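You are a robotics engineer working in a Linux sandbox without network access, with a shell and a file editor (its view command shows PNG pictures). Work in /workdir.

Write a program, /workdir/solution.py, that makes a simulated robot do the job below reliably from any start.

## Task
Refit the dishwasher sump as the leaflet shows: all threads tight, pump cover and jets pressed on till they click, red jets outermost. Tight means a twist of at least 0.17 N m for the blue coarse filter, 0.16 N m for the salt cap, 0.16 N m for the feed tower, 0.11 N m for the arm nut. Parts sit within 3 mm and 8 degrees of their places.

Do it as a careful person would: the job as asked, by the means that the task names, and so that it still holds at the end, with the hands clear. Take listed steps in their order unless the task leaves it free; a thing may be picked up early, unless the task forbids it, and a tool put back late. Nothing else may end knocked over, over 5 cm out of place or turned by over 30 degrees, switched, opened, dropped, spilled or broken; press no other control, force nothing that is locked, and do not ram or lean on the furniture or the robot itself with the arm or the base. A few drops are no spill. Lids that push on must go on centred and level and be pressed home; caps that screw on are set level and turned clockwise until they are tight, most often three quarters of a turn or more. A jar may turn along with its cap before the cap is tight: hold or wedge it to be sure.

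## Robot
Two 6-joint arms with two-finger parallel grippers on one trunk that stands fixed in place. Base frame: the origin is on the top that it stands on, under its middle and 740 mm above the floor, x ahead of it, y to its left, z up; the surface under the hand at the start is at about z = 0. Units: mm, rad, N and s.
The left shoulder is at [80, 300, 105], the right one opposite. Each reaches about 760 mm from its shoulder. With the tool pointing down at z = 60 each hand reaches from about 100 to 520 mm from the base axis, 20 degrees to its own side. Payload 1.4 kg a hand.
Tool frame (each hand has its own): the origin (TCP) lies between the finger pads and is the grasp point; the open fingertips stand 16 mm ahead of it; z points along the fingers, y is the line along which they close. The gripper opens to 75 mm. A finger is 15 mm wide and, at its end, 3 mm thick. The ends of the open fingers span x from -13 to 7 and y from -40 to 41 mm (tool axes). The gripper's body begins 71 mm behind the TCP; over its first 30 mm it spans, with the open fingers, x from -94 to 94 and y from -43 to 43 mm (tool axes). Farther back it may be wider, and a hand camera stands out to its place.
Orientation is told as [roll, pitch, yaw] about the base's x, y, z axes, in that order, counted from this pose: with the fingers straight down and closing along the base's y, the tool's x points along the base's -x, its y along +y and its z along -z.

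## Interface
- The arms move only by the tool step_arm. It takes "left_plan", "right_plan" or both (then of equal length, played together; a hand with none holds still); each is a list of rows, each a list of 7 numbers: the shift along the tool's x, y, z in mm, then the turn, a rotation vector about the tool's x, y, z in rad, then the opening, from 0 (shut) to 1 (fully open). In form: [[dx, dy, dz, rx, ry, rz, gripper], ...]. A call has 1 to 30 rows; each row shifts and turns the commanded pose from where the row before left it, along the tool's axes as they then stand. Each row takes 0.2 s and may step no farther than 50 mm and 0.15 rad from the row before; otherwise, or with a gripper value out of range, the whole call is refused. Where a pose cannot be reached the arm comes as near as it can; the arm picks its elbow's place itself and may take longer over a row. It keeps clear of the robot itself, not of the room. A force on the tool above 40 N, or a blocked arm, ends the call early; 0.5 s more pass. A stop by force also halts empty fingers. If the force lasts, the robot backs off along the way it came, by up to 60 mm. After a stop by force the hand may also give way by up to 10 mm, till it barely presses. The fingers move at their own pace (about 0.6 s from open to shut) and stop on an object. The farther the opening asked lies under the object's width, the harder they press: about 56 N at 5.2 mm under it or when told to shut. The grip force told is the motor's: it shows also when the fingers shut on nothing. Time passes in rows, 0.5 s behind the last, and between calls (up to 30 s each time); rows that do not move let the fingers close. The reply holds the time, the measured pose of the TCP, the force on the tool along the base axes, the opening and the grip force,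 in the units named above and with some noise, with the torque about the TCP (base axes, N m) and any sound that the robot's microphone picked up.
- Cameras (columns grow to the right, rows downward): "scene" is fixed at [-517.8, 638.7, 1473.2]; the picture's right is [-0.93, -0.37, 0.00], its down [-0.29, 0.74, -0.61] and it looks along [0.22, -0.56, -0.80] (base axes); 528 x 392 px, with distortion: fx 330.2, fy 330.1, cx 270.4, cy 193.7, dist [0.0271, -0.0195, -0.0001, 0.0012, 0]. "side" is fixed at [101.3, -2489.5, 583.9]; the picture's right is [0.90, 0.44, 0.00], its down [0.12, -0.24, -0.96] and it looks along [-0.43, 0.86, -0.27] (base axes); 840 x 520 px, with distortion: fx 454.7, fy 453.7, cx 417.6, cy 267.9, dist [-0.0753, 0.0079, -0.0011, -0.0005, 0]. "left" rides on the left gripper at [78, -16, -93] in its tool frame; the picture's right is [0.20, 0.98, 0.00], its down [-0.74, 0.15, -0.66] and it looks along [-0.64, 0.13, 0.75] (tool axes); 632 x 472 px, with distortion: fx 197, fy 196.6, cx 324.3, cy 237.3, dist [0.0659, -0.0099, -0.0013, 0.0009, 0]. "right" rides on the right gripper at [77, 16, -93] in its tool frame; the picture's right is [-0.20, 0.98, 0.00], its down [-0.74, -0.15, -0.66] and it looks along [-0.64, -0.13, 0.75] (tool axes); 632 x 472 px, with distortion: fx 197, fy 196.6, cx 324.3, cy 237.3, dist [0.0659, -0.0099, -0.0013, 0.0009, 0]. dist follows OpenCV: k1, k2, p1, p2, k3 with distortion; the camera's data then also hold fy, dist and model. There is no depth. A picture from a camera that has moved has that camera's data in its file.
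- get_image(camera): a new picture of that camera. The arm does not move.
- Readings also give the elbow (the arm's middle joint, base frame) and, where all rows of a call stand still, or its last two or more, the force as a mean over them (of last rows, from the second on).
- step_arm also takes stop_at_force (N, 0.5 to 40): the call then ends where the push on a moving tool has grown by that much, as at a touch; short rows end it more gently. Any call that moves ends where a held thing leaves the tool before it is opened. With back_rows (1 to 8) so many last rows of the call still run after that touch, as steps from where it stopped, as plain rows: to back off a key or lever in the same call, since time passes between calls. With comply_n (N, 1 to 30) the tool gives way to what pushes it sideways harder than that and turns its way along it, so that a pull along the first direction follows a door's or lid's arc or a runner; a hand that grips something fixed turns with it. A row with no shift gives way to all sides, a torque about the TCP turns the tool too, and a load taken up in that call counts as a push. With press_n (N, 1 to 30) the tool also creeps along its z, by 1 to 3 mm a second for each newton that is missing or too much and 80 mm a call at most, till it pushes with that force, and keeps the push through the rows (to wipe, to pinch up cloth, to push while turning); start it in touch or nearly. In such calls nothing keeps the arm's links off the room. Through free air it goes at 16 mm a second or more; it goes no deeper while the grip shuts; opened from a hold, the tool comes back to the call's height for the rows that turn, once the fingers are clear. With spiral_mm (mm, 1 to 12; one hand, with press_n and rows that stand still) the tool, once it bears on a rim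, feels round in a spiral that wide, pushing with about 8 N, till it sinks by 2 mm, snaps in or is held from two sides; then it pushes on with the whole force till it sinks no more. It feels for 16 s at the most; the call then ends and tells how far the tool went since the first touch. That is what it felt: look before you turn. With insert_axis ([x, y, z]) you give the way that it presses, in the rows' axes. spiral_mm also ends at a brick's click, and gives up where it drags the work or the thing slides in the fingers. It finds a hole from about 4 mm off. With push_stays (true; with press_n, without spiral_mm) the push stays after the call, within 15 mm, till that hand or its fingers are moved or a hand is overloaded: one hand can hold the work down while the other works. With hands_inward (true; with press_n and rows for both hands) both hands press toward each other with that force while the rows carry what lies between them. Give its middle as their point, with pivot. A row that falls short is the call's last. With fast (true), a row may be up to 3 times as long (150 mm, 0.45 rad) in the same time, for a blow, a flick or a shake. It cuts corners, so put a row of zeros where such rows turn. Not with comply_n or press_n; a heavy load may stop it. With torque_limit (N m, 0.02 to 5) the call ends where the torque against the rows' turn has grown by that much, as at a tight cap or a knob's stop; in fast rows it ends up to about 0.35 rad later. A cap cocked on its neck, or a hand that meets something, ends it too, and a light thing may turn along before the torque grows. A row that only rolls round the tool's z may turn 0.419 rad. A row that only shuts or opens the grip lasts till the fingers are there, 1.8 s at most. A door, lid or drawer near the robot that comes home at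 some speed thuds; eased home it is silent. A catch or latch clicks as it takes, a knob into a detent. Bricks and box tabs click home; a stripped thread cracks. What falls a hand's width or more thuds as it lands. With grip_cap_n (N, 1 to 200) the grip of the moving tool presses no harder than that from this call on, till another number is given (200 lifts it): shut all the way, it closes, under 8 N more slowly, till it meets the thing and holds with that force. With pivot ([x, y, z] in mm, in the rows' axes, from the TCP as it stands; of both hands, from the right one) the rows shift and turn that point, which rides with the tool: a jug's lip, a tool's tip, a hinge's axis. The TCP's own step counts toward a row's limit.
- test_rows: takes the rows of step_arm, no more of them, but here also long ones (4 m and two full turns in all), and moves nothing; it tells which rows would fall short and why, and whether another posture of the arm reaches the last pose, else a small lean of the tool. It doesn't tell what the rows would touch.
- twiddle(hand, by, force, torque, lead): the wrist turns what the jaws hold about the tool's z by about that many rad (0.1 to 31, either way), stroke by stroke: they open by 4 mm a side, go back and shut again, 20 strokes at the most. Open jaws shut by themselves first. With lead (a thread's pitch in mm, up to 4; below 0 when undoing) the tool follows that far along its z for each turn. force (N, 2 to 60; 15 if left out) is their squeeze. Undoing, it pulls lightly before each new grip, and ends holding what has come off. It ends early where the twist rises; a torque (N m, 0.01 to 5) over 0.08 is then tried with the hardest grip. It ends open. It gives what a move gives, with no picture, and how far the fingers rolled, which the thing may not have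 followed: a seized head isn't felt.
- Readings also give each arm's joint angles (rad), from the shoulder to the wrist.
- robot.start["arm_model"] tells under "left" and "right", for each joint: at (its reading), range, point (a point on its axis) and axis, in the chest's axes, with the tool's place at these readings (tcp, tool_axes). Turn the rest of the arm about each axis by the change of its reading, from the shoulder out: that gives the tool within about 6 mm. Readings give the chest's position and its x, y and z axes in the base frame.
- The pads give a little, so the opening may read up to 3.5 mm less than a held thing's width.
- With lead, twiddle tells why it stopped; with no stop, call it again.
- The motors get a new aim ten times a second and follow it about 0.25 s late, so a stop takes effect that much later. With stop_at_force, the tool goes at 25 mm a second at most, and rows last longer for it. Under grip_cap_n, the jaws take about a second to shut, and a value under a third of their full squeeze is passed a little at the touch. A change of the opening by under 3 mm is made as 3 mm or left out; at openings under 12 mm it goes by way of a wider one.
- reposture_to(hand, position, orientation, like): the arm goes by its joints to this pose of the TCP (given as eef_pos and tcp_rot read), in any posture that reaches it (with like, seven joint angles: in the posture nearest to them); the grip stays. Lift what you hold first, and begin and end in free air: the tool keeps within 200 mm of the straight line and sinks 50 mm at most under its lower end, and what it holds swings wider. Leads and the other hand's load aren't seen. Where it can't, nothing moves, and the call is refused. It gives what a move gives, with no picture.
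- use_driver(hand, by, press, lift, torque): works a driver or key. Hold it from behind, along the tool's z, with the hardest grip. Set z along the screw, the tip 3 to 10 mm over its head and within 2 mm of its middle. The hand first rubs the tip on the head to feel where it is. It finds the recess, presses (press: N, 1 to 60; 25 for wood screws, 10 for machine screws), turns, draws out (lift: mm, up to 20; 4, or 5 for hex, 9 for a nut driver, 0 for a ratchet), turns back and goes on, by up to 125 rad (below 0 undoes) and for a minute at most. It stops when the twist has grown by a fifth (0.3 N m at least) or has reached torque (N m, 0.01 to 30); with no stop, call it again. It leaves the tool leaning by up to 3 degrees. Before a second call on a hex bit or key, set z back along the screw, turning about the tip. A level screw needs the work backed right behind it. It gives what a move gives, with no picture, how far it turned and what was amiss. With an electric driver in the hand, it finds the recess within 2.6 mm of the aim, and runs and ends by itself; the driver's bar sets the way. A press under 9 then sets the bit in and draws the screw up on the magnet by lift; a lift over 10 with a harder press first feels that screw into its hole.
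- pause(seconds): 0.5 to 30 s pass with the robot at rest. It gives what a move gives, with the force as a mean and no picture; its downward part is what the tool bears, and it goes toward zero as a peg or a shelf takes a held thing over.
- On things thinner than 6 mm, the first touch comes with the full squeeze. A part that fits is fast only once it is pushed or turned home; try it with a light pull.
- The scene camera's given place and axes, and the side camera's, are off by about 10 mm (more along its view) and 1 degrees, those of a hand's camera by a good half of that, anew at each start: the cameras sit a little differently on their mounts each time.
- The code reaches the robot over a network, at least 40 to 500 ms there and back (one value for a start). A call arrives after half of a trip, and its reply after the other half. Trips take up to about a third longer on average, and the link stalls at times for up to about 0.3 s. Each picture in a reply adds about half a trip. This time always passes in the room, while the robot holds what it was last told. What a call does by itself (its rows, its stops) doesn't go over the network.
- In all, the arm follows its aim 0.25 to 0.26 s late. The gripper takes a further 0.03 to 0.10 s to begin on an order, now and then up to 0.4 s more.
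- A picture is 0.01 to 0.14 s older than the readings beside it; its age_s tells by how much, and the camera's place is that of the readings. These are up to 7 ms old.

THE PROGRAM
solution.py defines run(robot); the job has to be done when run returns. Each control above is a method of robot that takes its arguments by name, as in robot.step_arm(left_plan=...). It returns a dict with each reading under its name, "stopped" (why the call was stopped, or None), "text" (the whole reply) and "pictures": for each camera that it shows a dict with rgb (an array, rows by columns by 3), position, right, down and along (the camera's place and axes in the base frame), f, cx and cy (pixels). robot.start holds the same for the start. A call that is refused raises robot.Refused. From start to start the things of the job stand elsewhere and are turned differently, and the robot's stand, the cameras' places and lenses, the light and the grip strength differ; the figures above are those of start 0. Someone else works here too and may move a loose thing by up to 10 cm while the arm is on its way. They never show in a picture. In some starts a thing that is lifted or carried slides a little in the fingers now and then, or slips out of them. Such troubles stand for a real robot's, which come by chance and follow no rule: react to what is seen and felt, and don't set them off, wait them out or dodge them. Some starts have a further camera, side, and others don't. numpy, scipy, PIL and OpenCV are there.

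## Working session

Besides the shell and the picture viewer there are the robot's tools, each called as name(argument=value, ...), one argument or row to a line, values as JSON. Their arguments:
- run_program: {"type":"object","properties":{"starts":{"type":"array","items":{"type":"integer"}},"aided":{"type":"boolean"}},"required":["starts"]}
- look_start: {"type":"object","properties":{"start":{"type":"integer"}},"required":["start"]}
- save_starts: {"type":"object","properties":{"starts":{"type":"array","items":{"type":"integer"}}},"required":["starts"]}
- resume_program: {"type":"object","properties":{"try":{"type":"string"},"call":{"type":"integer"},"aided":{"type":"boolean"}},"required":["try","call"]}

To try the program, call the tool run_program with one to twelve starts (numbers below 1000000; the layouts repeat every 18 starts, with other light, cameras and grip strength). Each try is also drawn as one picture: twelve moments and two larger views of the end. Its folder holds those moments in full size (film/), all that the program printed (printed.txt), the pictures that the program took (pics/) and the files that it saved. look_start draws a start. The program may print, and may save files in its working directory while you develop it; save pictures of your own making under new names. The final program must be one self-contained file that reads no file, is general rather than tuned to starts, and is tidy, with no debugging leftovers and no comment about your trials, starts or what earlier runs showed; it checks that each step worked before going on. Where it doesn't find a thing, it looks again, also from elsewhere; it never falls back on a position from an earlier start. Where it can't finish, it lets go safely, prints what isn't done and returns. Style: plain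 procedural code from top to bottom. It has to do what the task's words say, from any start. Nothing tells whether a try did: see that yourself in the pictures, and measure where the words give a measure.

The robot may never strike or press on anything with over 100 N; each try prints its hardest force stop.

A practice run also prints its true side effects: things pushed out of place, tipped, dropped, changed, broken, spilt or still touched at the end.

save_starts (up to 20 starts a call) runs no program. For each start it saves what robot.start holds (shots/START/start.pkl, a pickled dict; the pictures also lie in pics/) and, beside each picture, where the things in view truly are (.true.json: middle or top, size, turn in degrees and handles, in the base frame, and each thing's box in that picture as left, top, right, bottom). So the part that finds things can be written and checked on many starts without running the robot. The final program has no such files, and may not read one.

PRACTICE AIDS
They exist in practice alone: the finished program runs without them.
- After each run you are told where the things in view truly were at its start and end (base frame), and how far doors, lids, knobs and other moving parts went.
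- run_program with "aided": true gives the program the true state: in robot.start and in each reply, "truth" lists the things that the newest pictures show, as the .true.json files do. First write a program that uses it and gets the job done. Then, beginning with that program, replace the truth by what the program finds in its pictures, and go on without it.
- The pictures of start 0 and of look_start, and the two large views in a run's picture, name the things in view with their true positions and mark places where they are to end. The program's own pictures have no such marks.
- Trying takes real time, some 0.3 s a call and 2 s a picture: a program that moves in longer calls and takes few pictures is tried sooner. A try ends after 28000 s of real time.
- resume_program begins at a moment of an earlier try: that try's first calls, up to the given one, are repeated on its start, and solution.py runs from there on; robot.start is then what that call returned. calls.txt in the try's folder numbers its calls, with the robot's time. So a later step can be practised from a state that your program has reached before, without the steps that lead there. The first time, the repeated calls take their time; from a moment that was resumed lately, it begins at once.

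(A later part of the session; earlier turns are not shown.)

run_program(
  starts=[54,63,64,65,67,71,73,76,77,79,84,87],
)

```text
start 54: the program ran to its end; ended at 1367 s after 866 calls; force stops 0; side effects: none; picture: runs/021_start54/film.png
truly, at the start (base frame, mm): pump impeller middle [161.0, -72.0, 14.0], turned -9.0 degrees; flat sieve middle [433.0, 245.0, 19.0], turned -90.0 degrees; fine filter middle [470.0, 400.0, 32.0], turned 94.0 degrees; salt strainer middle [317.0, -173.0, 24.0], turned 37.0 degrees; spray arm middle [246.0, 10.0, 24.0], turned -90.0 degrees; pump cover middle [283.0, -309.0, 28.0], turned 149.0 degrees; blue coarse filter middle [325.0, 415.0, 37.0], turned -168.0 degrees; salt cap middle [392.0, -378.0, 27.0], turned -151.0 degrees; feed tower middle [318.0, 303.0, 28.0], turned 155.0 degrees; arm nut middle [179.0, 157.0, 10.0], turned 12.0 degrees; red jet middle [482.0, -201.0, 20.0], turned -147.0 degrees; green jet middle [449.0, -273.0, 20.0], turned 165.0 degrees; green jet middle [324.0, -235.0, 20.0], turned -23.0 degrees; red jet middle [529.0, -340.0, 9.0], turned -134.0 degrees; dishwasher sump middle [400.0, 10.0, 32.0], turned -90.0 degrees; red tea towel middle [366.0, -581.0, 25.0], its own corners [[510.0, -597.0, 1.0], [363.0, -517.0, 3.0], [269.0, -660.0, 1.0], [381.0, -652.0, 1.0]], 21% lying open
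truly, at the end (base frame, mm): flat sieve middle [383.0, 91.0, 43.0], turned -113.0 degrees; fine filter middle [382.0, 92.0, 56.0], turned 46.0 degrees; salt strainer middle [435.0, -90.0, 48.0], turned 43.0 degrees; yellow bearing ring middle [423.0, 9.0, 102.0], turned -148.0 degrees; spray arm middle [423.0, 10.0, 119.0], turned -89.0 degrees; pump cover middle [348.0, -42.0, 52.0], turned -169.0 degrees; blue coarse filter middle [383.0, 92.0, 63.0], turned -158.0 degrees; salt cap middle [436.0, -90.0, 51.0], turned -57.0 degrees; feed tower middle [422.0, 10.0, 87.0], turned -95.0 degrees; arm nut middle [422.0, 10.0, 135.0], turned 31.0 degrees; red jet middle [425.0, -115.0, 131.0], turned -134.0 degrees; green jet middle [421.0, 78.0, 131.0], turned -159.0 degrees; green jet middle [424.0, -58.0, 131.0], turned -9.0 degrees; red jet middle [420.0, 135.0, 131.0], turned 21.0 degrees; red tea towel middle [366.0, -581.0, 25.0], its own corners [[510.0, -597.0, 1.0], [363.0, -517.0, 3.0], [269.0, -660.0, 1.0], [381.0, -652.0, 1.0]], 21% lying open
The sump is refitted. Twists in N m: salt cap 0.42, coarse filter 0.69, feed tower 0.58, arm nut 0.58

start 63: the program ran to its end; ended at 1366 s after 725 calls; force stops 0; side effects: none; picture: runs/021_start63/film.png
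truly, at the start (base frame, mm): pump impeller middle [171.0, 58.0, 14.0], turned 110.0 degrees; flat sieve middle [432.0, 308.0, 19.0], turned 95.0 degrees; fine filter middle [436.0, 492.0, 27.0], turned -69.0 degrees; salt strainer middle [348.0, -116.0, 24.0], turned -10.0 degrees; yellow bearing ring middle [253.0, 295.0, 26.0], turned -90.0 degrees; spray arm middle [246.0, 60.0, 24.0], turned -90.0 degrees; pump cover middle [251.0, -193.0, 28.0], turned 141.0 degrees; blue coarse filter middle [326.0, 473.0, 37.0], turned -173.0 degrees; salt cap middle [507.0, -357.0, 22.0], turned -42.0 degrees; feed tower middle [333.0, 315.0, 63.0], turned -90.0 degrees; arm nut middle [198.0, 400.0, 15.0], turned -47.0 degrees; red jet middle [492.0, -158.0, 20.0], turned -155.0 degrees; green jet middle [348.0, -209.0, 20.0], turned -46.0 degrees; green jet middle [411.0, -251.0, 20.0], turned -47.0 degrees; red jet middle [404.0, -298.0, 20.0], turned -149.0 degrees; dishwasher sump middle [400.0, 60.0, 32.0], turned -90.0 degrees
truly, at the end (base frame, mm): pump impeller middle [348.0, 8.0, 49.0], turned 140.0 degrees; flat sieve middle [382.0, 141.0, 43.0], turned 54.0 degrees; fine filter middle [382.0, 142.0, 56.0], turned -121.0 degrees; salt strainer middle [435.0, -40.0, 48.0], turned -13.0 degrees; spray arm middle [422.0, 59.0, 119.0], turned -86.0 degrees; pump cover middle [348.0, 8.0, 52.0], turned 174.0 degrees; blue coarse filter middle [382.0, 142.0, 63.0], turned -173.0 degrees; salt cap middle [436.0, -40.0, 51.0], turned 71.0 degrees; feed tower middle [422.0, 60.0, 87.0], turned -72.0 degrees; arm nut middle [422.0, 60.0, 135.0], turned -169.0 degrees; red jet middle [414.0, 184.0, 131.0], turned -153.0 degrees; green jet middle [426.0, -9.0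, 131.0], turned -20.0 degrees; green jet middle [417.0, 127.0, 131.0], turned 2.0 degrees; red jet middle [430.0, -65.0, 131.0], turned -118.0 degrees; red tea towel middle [366.0, -531.0, 25.0], its own corners [[510.0, -547.0, 1.0], [363.0, -467.0, 3.0], [269.0, -610.0, 1.0], [381.0, -602.0, 1.0]], 21% lying open
The sump is refitted. Twists in N m: salt cap 0.53, coarse filter 0.89, feed tower 0.81, arm nut 0.84

start 64: the program ran to its end; ended at 1235 s after 743 calls; force stops 0; side effects: none; picture: runs/021_start64/film.png
truly, at the start (base frame, mm): pump impeller middle [150.0, -11.0, 14.0], turned -157.0 degrees; flat sieve middle [445.0, 534.0, 19.0], turned 174.0 degrees; fine filter middle [327.0, 572.0, 32.0], turned 163.0 degrees; salt strainer middle [313.0, -36.0, 24.0], turned 102.0 degrees; yellow bearing ring middle [253.0, 395.0, 26.0], turned -90.0 degrees; spray arm middle [230.0, 127.0, 24.0], turned 95.0 degrees; pump cover middle [279.0, -157.0, 28.0], turned 86.0 degrees; blue coarse filter middle [462.0, 396.0, 37.0], turned -50.0 degrees; salt cap middle [437.0, -201.0, 27.0], turned -30.0 degrees; feed tower middle [343.0, 475.0, 28.0], turned -89.0 degrees; arm nut middle [182.0, 459.0, 10.0], turned 107.0 degrees; red jet middle [514.0, -42.0, 9.0], turned 101.0 degrees; green jet middle [477.0, -269.0, 9.0], turned -76.0 degrees; green jet middle [353.0, -252.0, 20.0], turned 15.0 degrees; red jet middle [377.0, -209.0, 20.0], turned -66.0 degrees; red tea towel middle [366.0, -431.0, 25.0], its own corners [[510.0, -447.0, 1.0], [363.0, -367.0, 3.0], [269.0, -510.0, 1.0], [381.0, -502.0, 1.0]], 21% lying open
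truly, at the end (base frame, mm): flat sieve middle [383.0, 241.0, 43.0], turned 130.0 degrees; fine filter middle [383.0, 242.0, 56.0], turned 109.0 degrees; salt strainer middle [436.0, 60.0, 48.0], turned 129.0 degrees; yellow bearing ring middle [422.0, 160.0, 102.0], turned -157.0 degrees; spray arm middle [423.0, 160.0, 119.0], turned 91.0 degrees; pump cover middle [348.0, 108.0, 52.0], turned 112.0 degrees; blue coarse filter middle [382.0, 242.0, 63.0], turned -16.0 degrees; salt cap middle [436.0, 60.0, 51.0], turned 52.0 degrees; feed tower middle [422.0, 160.0, 87.0], turned -124.0 degrees; arm nut middle [422.0, 160.0, 135.0], turned 48.0 degrees; red jet middle [420.0, 285.0, 131.0], turned 97.0 degrees; green jet middle [421.0, 228.0, 131.0], turned 82.0 degrees; green jet middle [424.0, 92.0, 131.0], turned 51.0 degrees; red tea towel middle [366.0, -431.0, 25.0], its own corners [[510.0, -447.0, 1.0], [363.0, -367.0, 3.0], [269.0, -510.0, 1.0], [381.0, -502.0, 1.0]], 21% lying open; beige work board middle [358.0, 160.0, 11.0], turned -90.0 degrees; dishwasher sump middle [400.0, 160.0, 32.0], turned -90.0 degrees
The sump is refitted. Twists in N m: salt cap 0.51, coarse filter 0.62, feed tower 0.74, arm nut 0.47

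start 65: the program ran to its end; ended at 1560 s after 816 calls; force stops 0; side effects: none; picture: runs/021_start65/film.png
truly, at the start (base frame, mm): pump impeller middle [249.0, -175.0, 25.0], turned 25.0 degrees; flat sieve middle [433.0, 245.0, 19.0], turned -90.0 degrees; fine filter middle [438.0, 355.0, 32.0], turned -90.0 degrees; salt strainer middle [343.0, -205.0, 24.0], turned -90.0 degrees; spray arm middle [203.0, 67.0, 22.0], turned -110.0 degrees; pump cover middle [229.0, -345.0, 28.0], turned 114.0 degrees; blue coarse filter middle [332.0, 401.0, 37.0], turned 114.0 degrees; salt cap middle [360.0, -336.0, 27.0], turned 11.0 degrees; feed tower middle [418.0, 417.0, 28.0], turned 149.0 degrees; arm nut middle [251.0, 356.0, 21.0], turned -27.0 degrees; red jet middle [392.0, -170.0, 20.0], turned 118.0 degrees; green jet middle [501.0, -372.0, 20.0], turned 4.0 degrees; green jet middle [355.0, -245.0, 20.0], turned -173.0 degrees; red jet middle [297.0, -272.0, 20.0], turned 67.0 degrees; dishwasher sump middle [400.0, 10.0, 32.0], turned -90.0 degrees; red tea towel middle [366.0, -581.0, 25.0], its own corners [[510.0, -597.0, 1.0], [363.0, -517.0, 3.0], [269.0, -660.0, 1.0], [381.0, -652.0, 1.0]], 21% lying open
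truly, at the end (base frame, mm): pump impeller middle [349.0, -41.0, 49.0], turned 33.0 degrees; flat sieve middle [383.0, 92.0, 43.0], turned -114.0 degrees; fine filter middle [382.0, 92.0, 56.0], turned -158.0 degrees; salt strainer middle [436.0, -90.0, 48.0], turned -75.0 degrees; yellow bearing ring middle [422.0, 10.0, 102.0], turned -134.0 degrees; spray arm middle [422.0, 10.0, 119.0], turned -89.0 degrees; pump cover middle [348.0, -42.0, 52.0], turned -164.0 degrees; blue coarse filter middle [382.0, 92.0, 63.0], turned 130.0 degrees; salt cap middle [436.0, -90.0, 51.0], turned 112.0 degrees; feed tower middle [422.0, 10.0, 87.0], turned -176.0 degrees; arm nut middle [422.0, 10.0, 135.0], turned -78.0 degrees; red jet middle [425.0, -115.0, 131.0], turned 104.0 degrees; green jet middle [421.0, 78.0, 131.0], turned 68.0 degrees; green jet middle [424.0, -58.0, 131.0], turned -142.0 degrees; red jet middle [420.0, 135.0, 131.0], turned 113.0 degrees; red tea towel middle [366.0, -581.0, 25.0], its own corners [[510.0, -597.0, 1.0], [363.0, -517.0, 3.0], [269.0, -660.0, 1.0], [381.0, -652.0, 1.0]], 21% lying open
salt strainer: no hand can take it where it lies
salt strainer: no hand can take it where it lies
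salt strainer: no hand can take it where it lies
salt strainer: no hand can take it where it lies
salt strainer: no hand can take it where it lies
salt strainer: no hand can take it where it lies
The sump is refitted. Twists in N m: salt cap 0.59, coarse filter 0.62, feed tower 0.71, arm nut 0.71

start 67: the program ran to its end; ended at 1387 s after 743 calls; force stops 0; side effects: none; picture: runs/021_start67/film.png
truly, at the start (base frame, mm): pump impeller middle [150.0, -410.0, 19.0], turned -102.0 degrees; flat sieve middle [383.0, 195.0, 19.0], turned -90.0 degrees; fine filter middle [417.0, 393.0, 27.0], turned 26.0 degrees; salt strainer middle [286.0, -232.0, 24.0], turned 6.0 degrees; yellow bearing ring middle [203.0, 195.0, 26.0], turned -90.0 degrees; spray arm middle [196.0, -40.0, 24.0], turned -90.0 degrees; pump cover middle [117.0, -167.0, 17.0], turned -149.0 degrees; blue coarse filter middle [356.0, 295.0, 37.0], turned 12.0 degrees; salt cap middle [295.0, -331.0, 27.0], turned 38.0 degrees; feed tower middle [265.0, 385.0, 27.0], turned 92.0 degrees; arm nut middle [125.0, 241.0, 10.0], turned -26.0 degrees; red jet middle [398.0, -230.0, 20.0], turned -90.0 degrees; green jet middle [349.0, -261.0, 20.0], turned 103.0 degrees; green jet middle [443.0, -287.0, 20.0], turned -179.0 degrees; red jet middle [425.0, -443.0, 20.0], turned -33.0 degrees; sump leaflet middle [570.0, -100.0, 133.0], turned -90.0 degrees
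truly, at the end (base frame, mm): pump impeller middle [298.0, -92.0, 49.0], turned 42.0 degrees; flat sieve middle [332.0, 42.0, 43.0], turned -123.0 degrees; fine filter middle [333.0, 42.0, 56.0], turned -46.0 degrees; salt strainer middle [385.0, -140.0, 48.0], turned 15.0 degrees; yellow bearing ring middle [372.0, -41.0, 102.0], turned -116.0 degrees; spray arm middle [372.0, -41.0, 119.0], turned -91.0 degrees; pump cover middle [298.0, -92.0, 52.0], turned -123.0 degrees; blue coarse filter middle [332.0, 42.0, 63.0], turned 28.0 degrees; salt cap middle [385.0, -140.0, 51.0], turned 120.0 degrees; feed tower middle [372.0, -40.0, 87.0], turned -157.0 degrees; arm nut middle [372.0, -40.0, 135.0], turned 84.0 degrees; red jet middle [374.0, 84.0, 131.0], turned -81.0 degrees; green jet middle [370.0, -109.0, 131.0], turned 140.0 degrees; green jet middle [373.0, 27.0, 131.0], turned -132.0 degrees; red jet middle [369.0, -166.0, 131.0], turned 5.0 degrees; red tea towel middle [316.0, -631.0, 25.0], its own corners [[460.0, -647.0, 1.0], [313.0, -567.0, 3.0], [219.0, -710.0, 1.0], [331.0, -702.0, 1.0]], 21% lying open
green jet: it is no longer where it was
The sump is refitted. Twists in N m: salt cap 0.70, coarse filter 0.62, feed tower 0.83, arm nut 0.56

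start 71: the program ran to its end; ended at 1364 s after 746 calls; force stops 0; side effects: none; picture: runs/021_start71/film.png
truly, at the start (base frame, mm): flat sieve middle [433.0, 495.0, 19.0], turned -90.0 degrees; fine filter middle [337.0, 604.0, 32.0], turned -176.0 degrees; salt strainer middle [356.0, 43.0, 24.0], turned -36.0 degrees; yellow bearing ring middle [253.0, 495.0, 26.0], turned -90.0 degrees; spray arm middle [204.0, 225.0, 20.0], turned -95.0 degrees; pump cover middle [188.0, -79.0, 22.0], turned 170.0 degrees; blue coarse filter middle [437.0, 704.0, 22.0], turned -175.0 degrees; salt cap middle [290.0, -105.0, 27.0], turned 119.0 degrees; feed tower middle [364.0, 678.0, 27.0], turned 122.0 degrees; arm nut middle [171.0, 590.0, 10.0], turned -14.0 degrees; red jet middle [471.0, 71.0, 20.0], turned -96.0 degrees; green jet middle [404.0, -52.0, 20.0], turned -127.0 degrees; green jet middle [515.0, -74.0, 9.0], turned 168.0 degrees; red jet middle [427.0, -155.0, 20.0], turned 38.0 degrees; dishwasher sump middle [400.0, 260.0, 32.0], turned -90.0 degrees; red tea towel middle [366.0, -331.0, 25.0], its own corners [[510.0, -347.0, 1.0], [363.0, -267.0, 3.0], [269.0, -410.0, 1.0], [381.0, -402.0, 1.0]], 21% lying open
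truly, at the end (base frame, mm): flat sieve middle [382.0, 342.0, 43.0], turned -110.0 degrees; fine filter middle [382.0, 342.0, 56.0], turned 150.0 degrees; salt strainer middle [436.0, 160.0, 48.0], turned -21.0 degrees; yellow bearing ring middle [422.0, 260.0, 102.0], turned -140.0 degrees; spray arm middle [422.0, 260.0, 119.0], turned 95.0 degrees; pump cover middle [348.0, 208.0, 52.0], turned -127.0 degrees; blue coarse filter middle [382.0, 342.0, 63.0], turned -127.0 degrees; salt cap middle [436.0, 160.0, 51.0], turned -135.0 degrees; feed tower middle [422.0, 260.0, 87.0], turned -132.0 degrees; arm nut middle [422.0, 260.0, 135.0], turned -37.0 degrees; red jet middle [411.0, 384.0, 131.0], turned -48.0 degrees; green jet middle [428.0, 192.0, 131.0], turned -90.0 degrees; green jet middle [416.0, 327.0, 131.0], turned -175.0 degrees; red jet middle [433.0, 135.0, 131.0], turned 69.0 degrees; red tea towel middle [366.0, -331.0, 25.0], its own corners [[510.0, -347.0, 1.0], [363.0, -267.0, 3.0], [269.0, -410.0, 1.0], [381.0, -402.0, 1.0]], 21% lying open; beige work board middle [358.0, 260.0, 11.0], turned -90.0 degrees
The sump is refitted. Twists in N m: salt cap 0.70, coarse filter 0.44, feed tower 0.39, arm nut 0.45

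start 73: the program ran to its end; ended at 1284 s after 776 calls; force stops 0; side effects: none; picture: runs/021_start73/film.png
truly, at the start (base frame, mm): pump impeller middle [201.0, -411.0, 20.0], turned 35.0 degrees; flat sieve middle [433.0, 195.0, 19.0], turned -90.0 degrees; fine filter middle [475.0, 325.0, 32.0], turned -108.0 degrees; salt strainer middle [343.0, -255.0, 24.0], turned -90.0 degrees; spray arm middle [148.0, -7.0, 13.0], turned -76.0 degrees; pump cover middle [222.0, -213.0, 28.0], turned -46.0 degrees; blue coarse filter middle [322.0, 345.0, 37.0], turned 117.0 degrees; salt cap middle [455.0, -359.0, 27.0], turned -46.0 degrees; feed tower middle [335.0, 194.0, 28.0], turned -105.0 degrees; arm nut middle [195.0, 244.0, 10.0], turned -82.0 degrees; red jet middle [386.0, -218.0, 20.0], turned 171.0 degrees; green jet middle [491.0, -470.0, 9.0], turned -136.0 degrees; green jet middle [434.0, -440.0, 20.0], turned 76.0 degrees; red jet middle [382.0, -426.0, 20.0], turned -26.0 degrees; dishwasher sump middle [400.0, -40.0, 32.0], turned -90.0 degrees; beige work board middle [358.0, -40.0, 11.0], turned -90.0 degrees
truly, at the end (base frame, mm): pump impeller middle [348.0, -92.0, 49.0], turned 170.0 degrees; flat sieve middle [382.0, 42.0, 43.0], turned -118.0 degrees; fine filter middle [382.0, 42.0, 56.0], turned -141.0 degrees; salt strainer middle [436.0, -140.0, 48.0], turned -56.0 degrees; spray arm middle [422.0, -40.0, 119.0], turned -89.0 degrees; pump cover middle [348.0, -92.0, 52.0], turned -18.0 degrees; blue coarse filter middle [382.0, 42.0, 63.0], turned 121.0 degrees; salt cap middle [436.0, -140.0, 51.0], turned 39.0 degrees; feed tower middle [422.0, -40.0, 87.0], turned 146.0 degrees; arm nut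 middle [422.0, -40.0, 135.0], turned -26.0 degrees; green jet middle [423.0, -108.0, 131.0], turned -15.0 degrees; green jet middle [422.0, 28.0, 131.0], turned 148.0 degrees; red jet middle [423.0, -165.0, 131.0], turned 9.0 degrees; red tea towel middle [366.0, -631.0, 25.0], its own corners [[510.0, -647.0, 1.0], [363.0, -567.0, 3.0], [269.0, -710.0, 1.0], [381.0, -702.0, 1.0]], 21% lying open
salt strainer: it is no longer where it was
The sump is refitted. Twists in N m: salt cap 0.66, coarse filter 0.57, feed tower 0.66, arm nut 0.37

start 76: the program ran to its end; ended at 1567 s after 822 calls; force stops 0; side effects: none; picture: runs/021_start76/film.png
truly, at the start (base frame, mm): flat sieve middle [433.0, 295.0, 19.0], turned -90.0 degrees; fine filter middle [354.0, 471.0, 32.0], turned -101.0 degrees; salt strainer middle [375.0, -127.0, 24.0], turned -132.0 degrees; spray arm middle [245.0, 97.0, 24.0], turned 88.0 degrees; pump cover middle [227.0, -273.0, 28.0], turned -4.0 degrees; blue coarse filter middle [292.0, 372.0, 37.0], turned -26.0 degrees; salt cap middle [322.0, -280.0, 27.0], turned 163.0 degrees; feed tower middle [464.0, 452.0, 27.0], turned -14.0 degrees; arm nut middle [152.0, 355.0, 10.0], turned 159.0 degrees; red jet middle [530.0, -158.0, 9.0], turned 73.0 degrees; green jet middle [432.0, -329.0, 20.0], turned -133.0 degrees; green jet middle [495.0, -369.0, 8.0], turned 180.0 degrees; red jet middle [482.0, -253.0, 20.0], turned 151.0 degrees; dishwasher sump middle [400.0, 60.0, 32.0], turned -90.0 degrees; red tea towel middle [366.0, -531.0, 25.0], its own corners [[510.0, -547.0, 1.0], [363.0, -467.0, 3.0], [269.0, -610.0, 1.0], [381.0, -602.0, 1.0]], 21% lying open; beige work board middle [358.0, 60.0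, 11.0], turned -90.0 degrees
truly, at the end (base frame, mm): flat sieve middle [383.0, 142.0, 43.0], turned -119.0 degrees; fine filter middle [384.0, 142.0, 56.0], turned -155.0 degrees; salt strainer middle [435.0, -40.0, 48.0], turned -129.0 degrees; yellow bearing ring middle [422.0, 60.0, 102.0], turned -139.0 degrees; spray arm middle [422.0, 60.0, 119.0], turned 94.0 degrees; pump cover middle [348.0, 9.0, 52.0], turned 65.0 degrees; blue coarse filter middle [383.0, 142.0, 63.0], turned -19.0 degrees; salt cap middle [436.0, -40.0, 51.0], turned -113.0 degrees; feed tower middle [422.0, 60.0, 87.0], turned -103.0 degrees; arm nut middle [422.0, 60.0, 135.0], turned 39.0 degrees; red jet middle [414.0, 184.0, 131.0], turned 169.0 degrees; green jet middle [427.0, -8.0, 131.0], turned -85.0 degrees; green jet middle [418.0, 128.0, 131.0], turned -123.0 degrees; red jet middle [431.0, -65.0, 131.0], turned 172.0 degrees; red tea towel middle [366.0, -531.0, 25.0], its own corners [[510.0, -547.0, 1.0], [363.0, -467.0, 3.0], [269.0, -610.0, 1.0], [381.0, -602.0, 1.0]], 21% lying open
The sump is refitted. Twists in N m: salt cap 0.57, coarse filter 0.85, feed tower 0.70, arm nut 0.27

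start 77: the program ran to its end; ended at 1329 s after 765 calls; force stops 0; side effects: none; picture: runs/021_start77/film.png
truly, at the start (base frame, mm): flat sieve middle [341.0, 406.0, 19.0], turned -81.0 degrees; fine filter middle [515.0, 441.0, 28.0], turned 2.0 degrees; salt strainer middle [343.0, -55.0, 24.0], turned -90.0 degrees; yellow bearing ring middle [253.0, 395.0, 26.0], turned -90.0 degrees; spray arm middle [219.0, 177.0, 24.0], turned -90.0 degrees; pump cover middle [272.0, -220.0, 28.0], turned 151.0 degrees; blue coarse filter middle [377.0, 517.0, 37.0], turned -167.0 degrees; salt cap middle [426.0, -273.0, 22.0], turned -164.0 degrees; feed tower middle [532.0, 716.0, 17.0], turned 68.0 degrees; arm nut middle [162.0, 392.0, 10.0], turned 143.0 degrees; red jet middle [458.0, -14.0, 20.0], turned -77.0 degrees; red jet middle [392.0, -139.0, 20.0], turned -171.0 degrees; red tea towel middle [366.0, -431.0, 25.0], its own corners [[510.0, -447.0, 1.0], [363.0, -367.0, 3.0], [269.0, -510.0, 1.0], [381.0, -502.0, 1.0]], 21% lying open; outlet tee middle [346.0, -286.0, -231.0], turned -90.0 degrees; beige work board middle [358.0, 160.0, 11.0], turned -90.0 degrees; brush pot middle [178.0, 535.0, -242.0], turned -90.0 degrees
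truly, at the end (base frame, mm): flat sieve middle [382.0, 241.0, 43.0], turned -107.0 degrees; fine filter middle [383.0, 242.0, 56.0], turned -17.0 degrees; salt strainer middle [436.0, 60.0, 48.0], turned -59.0 degrees; yellow bearing ring middle [423.0, 159.0, 102.0], turned -152.0 degrees; spray arm middle [423.0, 159.0, 119.0], turned -90.0 degrees; pump cover middle [349.0, 107.0, 52.0], turned -171.0 degrees; blue coarse filter middle [382.0, 241.0, 63.0], turned -142.0 degrees; salt cap middle [437.0, 59.0, 51.0], turned -11.0 degrees; feed tower middle [422.0, 159.0, 87.0], turned 81.0 degrees; arm nut middle [422.0, 159.0, 135.0], turned -148.0 degrees; red jet middle [422.0, 284.0, 131.0], turned -169.0 degrees; green jet middle [422.0, 227.0, 131.0], turned -169.0 degrees; green jet middle [423.0, 91.0, 131.0], turned 171.0 degrees; red tea towel middle [366.0, -431.0, 25.0], its own corners [[510.0, -447.0, 1.0], [363.0, -367.0, 3.0], [269.0, -510.0, 1.0], [381.0, -502.0, 1.0]], 21% lying open; beige work board middle [358.0, 160.0, 11.0], turned -90.0 degrees; dishwasher sump middle [400.0, 159.0, 32.0], turned -90.0 degrees
The sump is refitted. Twists in N m: salt cap 0.85, coarse filter 0.54, feed tower 0.48, arm nut 0.53

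start 79: the program ran to its end; ended at 1721 s after 845 calls; force stops 0; side effects: none; picture: runs/021_start79/film.png
truly, at the start (base frame, mm): pump impeller middle [162.0, 85.0, 14.0], turned -43.0 degrees; flat sieve middle [433.0, 295.0, 19.0], turned -90.0 degrees; fine filter middle [403.0, 390.0, 32.0], turned -173.0 degrees; salt strainer middle [399.0, -123.0, 24.0], turned -135.0 degrees; spray arm middle [246.0, 60.0, 24.0], turned -90.0 degrees; pump cover middle [172.0, -84.0, 17.0], turned 2.0 degrees; blue coarse filter middle [294.0, 459.0, 37.0], turned -37.0 degrees; salt cap middle [479.0, -350.0, 27.0], turned -159.0 degrees; feed tower middle [502.0, 470.0, 27.0], turned 47.0 degrees; arm nut middle [148.0, 312.0, 10.0], turned 9.0 degrees; red jet middle [456.0, -105.0, 20.0], turned 26.0 degrees; green jet middle [401.0, -170.0, 20.0], turned -90.0 degrees; red jet middle [410.0, -378.0, 9.0], turned -36.0 degrees; dishwasher sump middle [400.0, 60.0, 32.0], turned -90.0 degrees; red tea towel middle [366.0, -531.0, 25.0], its own corners [[510.0, -547.0, 1.0], [363.0, -467.0, 3.0], [269.0, -610.0, 1.0], [381.0, -602.0, 1.0]], 21% lying open; beige work board middle [358.0, 60.0, 11.0], turned -90.0 degrees
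truly, at the end (base frame, mm): pump impeller middle [347.0, 8.0, 49.0], turned -67.0 degrees; flat sieve middle [382.0, 141.0, 43.0], turned -127.0 degrees; fine filter middle [382.0, 142.0, 56.0], turned 146.0 degrees; salt strainer middle [435.0, -40.0, 48.0], turned -136.0 degrees; yellow bearing ring middle [422.0, 59.0, 102.0], turned -162.0 degrees; spray arm middle [422.0, 59.0, 119.0], turned -89.0 degrees; pump cover middle [347.0, 8.0, 52.0], turned -10.0 degrees; blue coarse filter middle [382.0, 142.0, 63.0], turned -47.0 degrees; salt cap middle [435.0, -40.0, 51.0], turned -56.0 degrees; feed tower middle [422.0, 60.0, 87.0], turned -66.0 degrees; arm nut middle [422.0, 60.0, 135.0], turned 80.0 degrees; red jet middle [423.0, -66.0, 131.0], turned -60.0 degrees; green jet middle [423.0, -9.0, 131.0], turned -61.0 degrees; green jet middle [421.0, 127.0, 131.0], turned -175.0 degrees; red jet middle [420.0, 184.0, 131.0], turned 142.0 degrees; red tea towel middle [366.0, -531.0, 25.0], its own corners [[510.0, -547.0, 1.0], [363.0, -467.0, 3.0], [269.0, -610.0, 1.0], [381.0, -602.0, 1.0]], 21% lying open
red jet: it does not go onto its seat
The sump is refitted. Twists in N m: salt cap 0.87, coarse filter 0.42, feed tower 0.58, arm nut 0.39

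start 84: the program ran to its end; ended at 1348 s after 719 calls; force stops 0; side effects: none; picture: runs/021_start84/film.png
truly, at the start (base frame, mm): pump impeller middle [177.0, 23.0, 14.0], turned 60.0 degrees; flat sieve middle [433.0, 395.0, 19.0], turned -90.0 degrees; fine filter middle [358.0, 622.0, 23.0], turned 174.0 degrees; salt strainer middle [343.0, -55.0, 24.0], turned -90.0 degrees; yellow bearing ring middle [253.0, 395.0, 26.0], turned -90.0 degrees; spray arm middle [246.0, 160.0, 24.0], turned -90.0 degrees; pump cover middle [218.0, -155.0, 28.0], turned 154.0 degrees; blue coarse filter middle [301.0, 487.0, 37.0], turned 17.0 degrees; salt cap middle [509.0, -234.0, 25.0], turned -136.0 degrees; feed tower middle [333.0, 415.0, 63.0], turned -90.0 degrees; arm nut middle [170.0, 335.0, 10.0], turned -109.0 degrees; red jet middle [451.0, -48.0, 20.0], turned -102.0 degrees; green jet middle [343.0, -143.0, 20.0], turned 85.0 degrees; green jet middle [413.0, -86.0, 20.0], turned 169.0 degrees; red jet middle [313.0, -218.0, 20.0], turned 42.0 degrees; red tea towel middle [366.0, -431.0, 25.0], its own corners [[510.0, -447.0, 1.0], [363.0, -367.0, 3.0], [269.0, -510.0, 1.0], [381.0, -502.0, 1.0]], 21% lying open
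truly, at the end (base frame, mm): flat sieve middle [382.0, 242.0, 43.0], turned -114.0 degrees; fine filter middle [382.0, 242.0, 56.0], turned 126.0 degrees; salt strainer middle [436.0, 59.0, 48.0], turned -69.0 degrees; yellow bearing ring middle [422.0, 159.0, 102.0], turned -153.0 degrees; spray arm middle [422.0, 159.0, 119.0], turned -91.0 degrees; pump cover middle [348.0, 108.0, 52.0], turned -179.0 degrees; blue coarse filter middle [382.0, 242.0, 63.0], turned 30.0 degrees; salt cap middle [436.0, 60.0, 51.0], turned -40.0 degrees; feed tower middle [422.0, 160.0, 87.0], turned -60.0 degrees; arm nut middle [422.0, 160.0, 135.0], turned -50.0 degrees; red jet middle [425.0, 284.0, 131.0], turned -53.0 degrees; green jet middle [424.0, 227.0, 131.0], turned 131.0 degrees; green jet middle [421.0, 91.0, 131.0], turned -174.0 degrees; red jet middle [420.0, 34.0, 131.0], turned 72.0 degrees; red tea towel middle [366.0, -431.0, 25.0], its own corners [[510.0, -447.0, 1.0], [363.0, -367.0, 3.0], [269.0, -510.0, 1.0], [381.0, -502.0, 1.0]], 21% lying open; beige work board middle [358.0, 160.0, 11.0], turned -90.0 degrees
The sump is refitted. Twists in N m: salt cap 0.62, coarse filter 0.42, feed tower 0.66, arm nut 0.51

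start 87: the program ran to its end; ended at 1368 s after 774 calls; force stops 0; side effects: none; picture: runs/021_start87/film.png
truly, at the start (base frame, mm): pump impeller middle [176.0, 99.0, 14.0], turned -16.0 degrees; flat sieve middle [433.0, 345.0, 19.0], turned -90.0 degrees; fine filter middle [440.0, 488.0, 32.0], turned -130.0 degrees; salt strainer middle [350.0, -93.0, 24.0], turned 100.0 degrees; yellow bearing ring middle [253.0, 345.0, 26.0], turned -90.0 degrees; spray arm middle [246.0, 110.0, 24.0], turned -90.0 degrees; pump cover middle [168.0, -132.0, 17.0], turned -127.0 degrees; blue coarse filter middle [345.0, 581.0, 23.0], turned -12.0 degrees; salt cap middle [409.0, -175.0, 27.0], turned -165.0 degrees; feed tower middle [320.0, 457.0, 28.0], turned -91.0 degrees; arm nut middle [194.0, 382.0, 10.0], turned 144.0 degrees; red jet middle [404.0, -102.0, 20.0], turned -89.0 degrees; green jet middle [400.0, -254.0, 20.0], turned 177.0 degrees; green jet middle [298.0, -214.0, 20.0], turned 150.0 degrees; red jet middle [515.0, -117.0, 8.0], turned 92.0 degrees; red tea towel middle [366.0, -481.0, 25.0], its own corners [[510.0, -497.0, 1.0], [363.0, -417.0, 3.0], [269.0, -560.0, 1.0], [381.0, -552.0, 1.0]], 21% lying open
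truly, at the end (base frame, mm): pump impeller middle [348.0, 58.0, 49.0], turned 6.0 degrees; flat sieve middle [382.0, 193.0, 43.0], turned -117.0 degrees; fine filter middle [382.0, 193.0, 56.0], turned -179.0 degrees; salt strainer middle [436.0, 11.0, 48.0], turned 106.0 degrees; yellow bearing ring middle [422.0, 110.0, 102.0], turned -156.0 degrees; spray arm middle [422.0, 110.0, 119.0], turned -91.0 degrees; pump cover middle [348.0, 58.0, 52.0], turned -104.0 degrees; blue coarse filter middle [382.0, 192.0, 63.0], turned -61.0 degrees; salt cap middle [436.0, 11.0, 51.0], turned -87.0 degrees; feed tower middle [422.0, 111.0, 87.0], turned -156.0 degrees; arm nut middle [422.0, 111.0, 135.0], turned -173.0 degrees; red jet middle [420.0, -15.0, 131.0], turned -84.0 degrees; green jet middle [423.0, 178.0, 131.0], turned -149.0 degrees; green jet middle [421.0, 42.0, 131.0], turned -174.0 degrees; red jet middle [425.0, 235.0, 131.0], turned 72.0 degrees; red tea towel middle [366.0, -481.0, 25.0], its own corners [[510.0, -497.0, 1.0], [363.0, -417.0, 3.0], [269.0, -560.0, 1.0], [381.0, -552.0, 1.0]], 21% lying open
red jet: no hand can take it where it lies
The sump is refitted. Twists in N m: salt cap 0.41, coarse filter 0.67, feed tower 0.62, arm nut 0.48
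```

```bash
cd /workdir; cp solution.py tmp/solution_021.py; rm -rf tmp/src_ctx9a; cp -r src tmp/src_ctx9a; cat dev/last.py; cat dev/jets.py; python dev/last.py 021 1
```

```text
import sys,glob,cv2,os,numpy as np
run=sys.argv[1]; back=int(sys.argv[2]); ims=[]
for d in sorted(glob.glob(f'/workdir/runs/{run}_start*')):
    if len(sys.argv)>3 and d.split('start')[1] not in sys.argv[3:]: continue
    fs=sorted(glob.glob(d+'/pics/*.png'),key=lambda f:int(os.path.basename(f).split('_')[0]))
    im=cv2.imread(fs[-back])[0:330,60:572].copy(); cv2.putText(im,d.split('start')[1],(5,25),0,0.9,(0,0,255),2); ims.append(im)
H,W=ims[0].shape[:2]; c=3; o=np.zeros(((len(ims)+c-1)//c*H,c*W,3),np.uint8)
for k,i in enumerate(ims): o[k//c*H:k//c*H+H,k%c*W:k%c*W+W]=i
cv2.imwrite('/workdir/tmp/a.png',o)
# last picture of a run that shows each nipple (by the camera's reported pose), cropped round it
import sys,glob,cv2,os,json,numpy as np
sys.path.insert(0,'/workdir/src'); from c_vision import *
run=sys.argv[1]; ims=[]
for a in sys.argv[2:]:
    s,y0=a.split(':'); d=f'/workdir/runs/{run}_start{s}'
    fs=sorted(glob.glob(d+'/pics/*.png'),key=lambda f:-int(os.path.basename(f).split('_')[0]))
    for y in (-125,-68,68,125):
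        P=np.array([422,float(y0)+y,131])
        for f in fs:
            j=json.load(open(f[:-3]+'json')); j['rgb']=cv2.imread(f)
            v=make_view(j,frame(np.array([j[k] for k in ('right','down','along')]).T,j['position'])); u=project(v,P)
            if 30<u[0]<600 and 25<u[1]<215 and norm(P-v.T[:3,3])<260:
                im=cv2.getRectSubPix(j['rgb'],(130,130),tuple(map(float,u))); im=cv2.resize(im,(200,200),interpolation=cv2.INTER_CUBIC)
                cv2.putText(im,f'{s} y{y} p{os.path.basename(f)[:3]}',(3,14),0,0.5,(255,0,255),1); ims.append(im); break
        else: ims.append(np.zeros((200,200,3),np.uint8))
c=8; o=np.zeros(((len(ims)+c-1)//c*200,c*200,3),np.uint8)
for k,i in enumerate(ims): o[k//c*200:k//c*200+200,k%c*200:k%c*200+200]=i
cv2.imwrite('/workdir/tmp/a.png',o)
```

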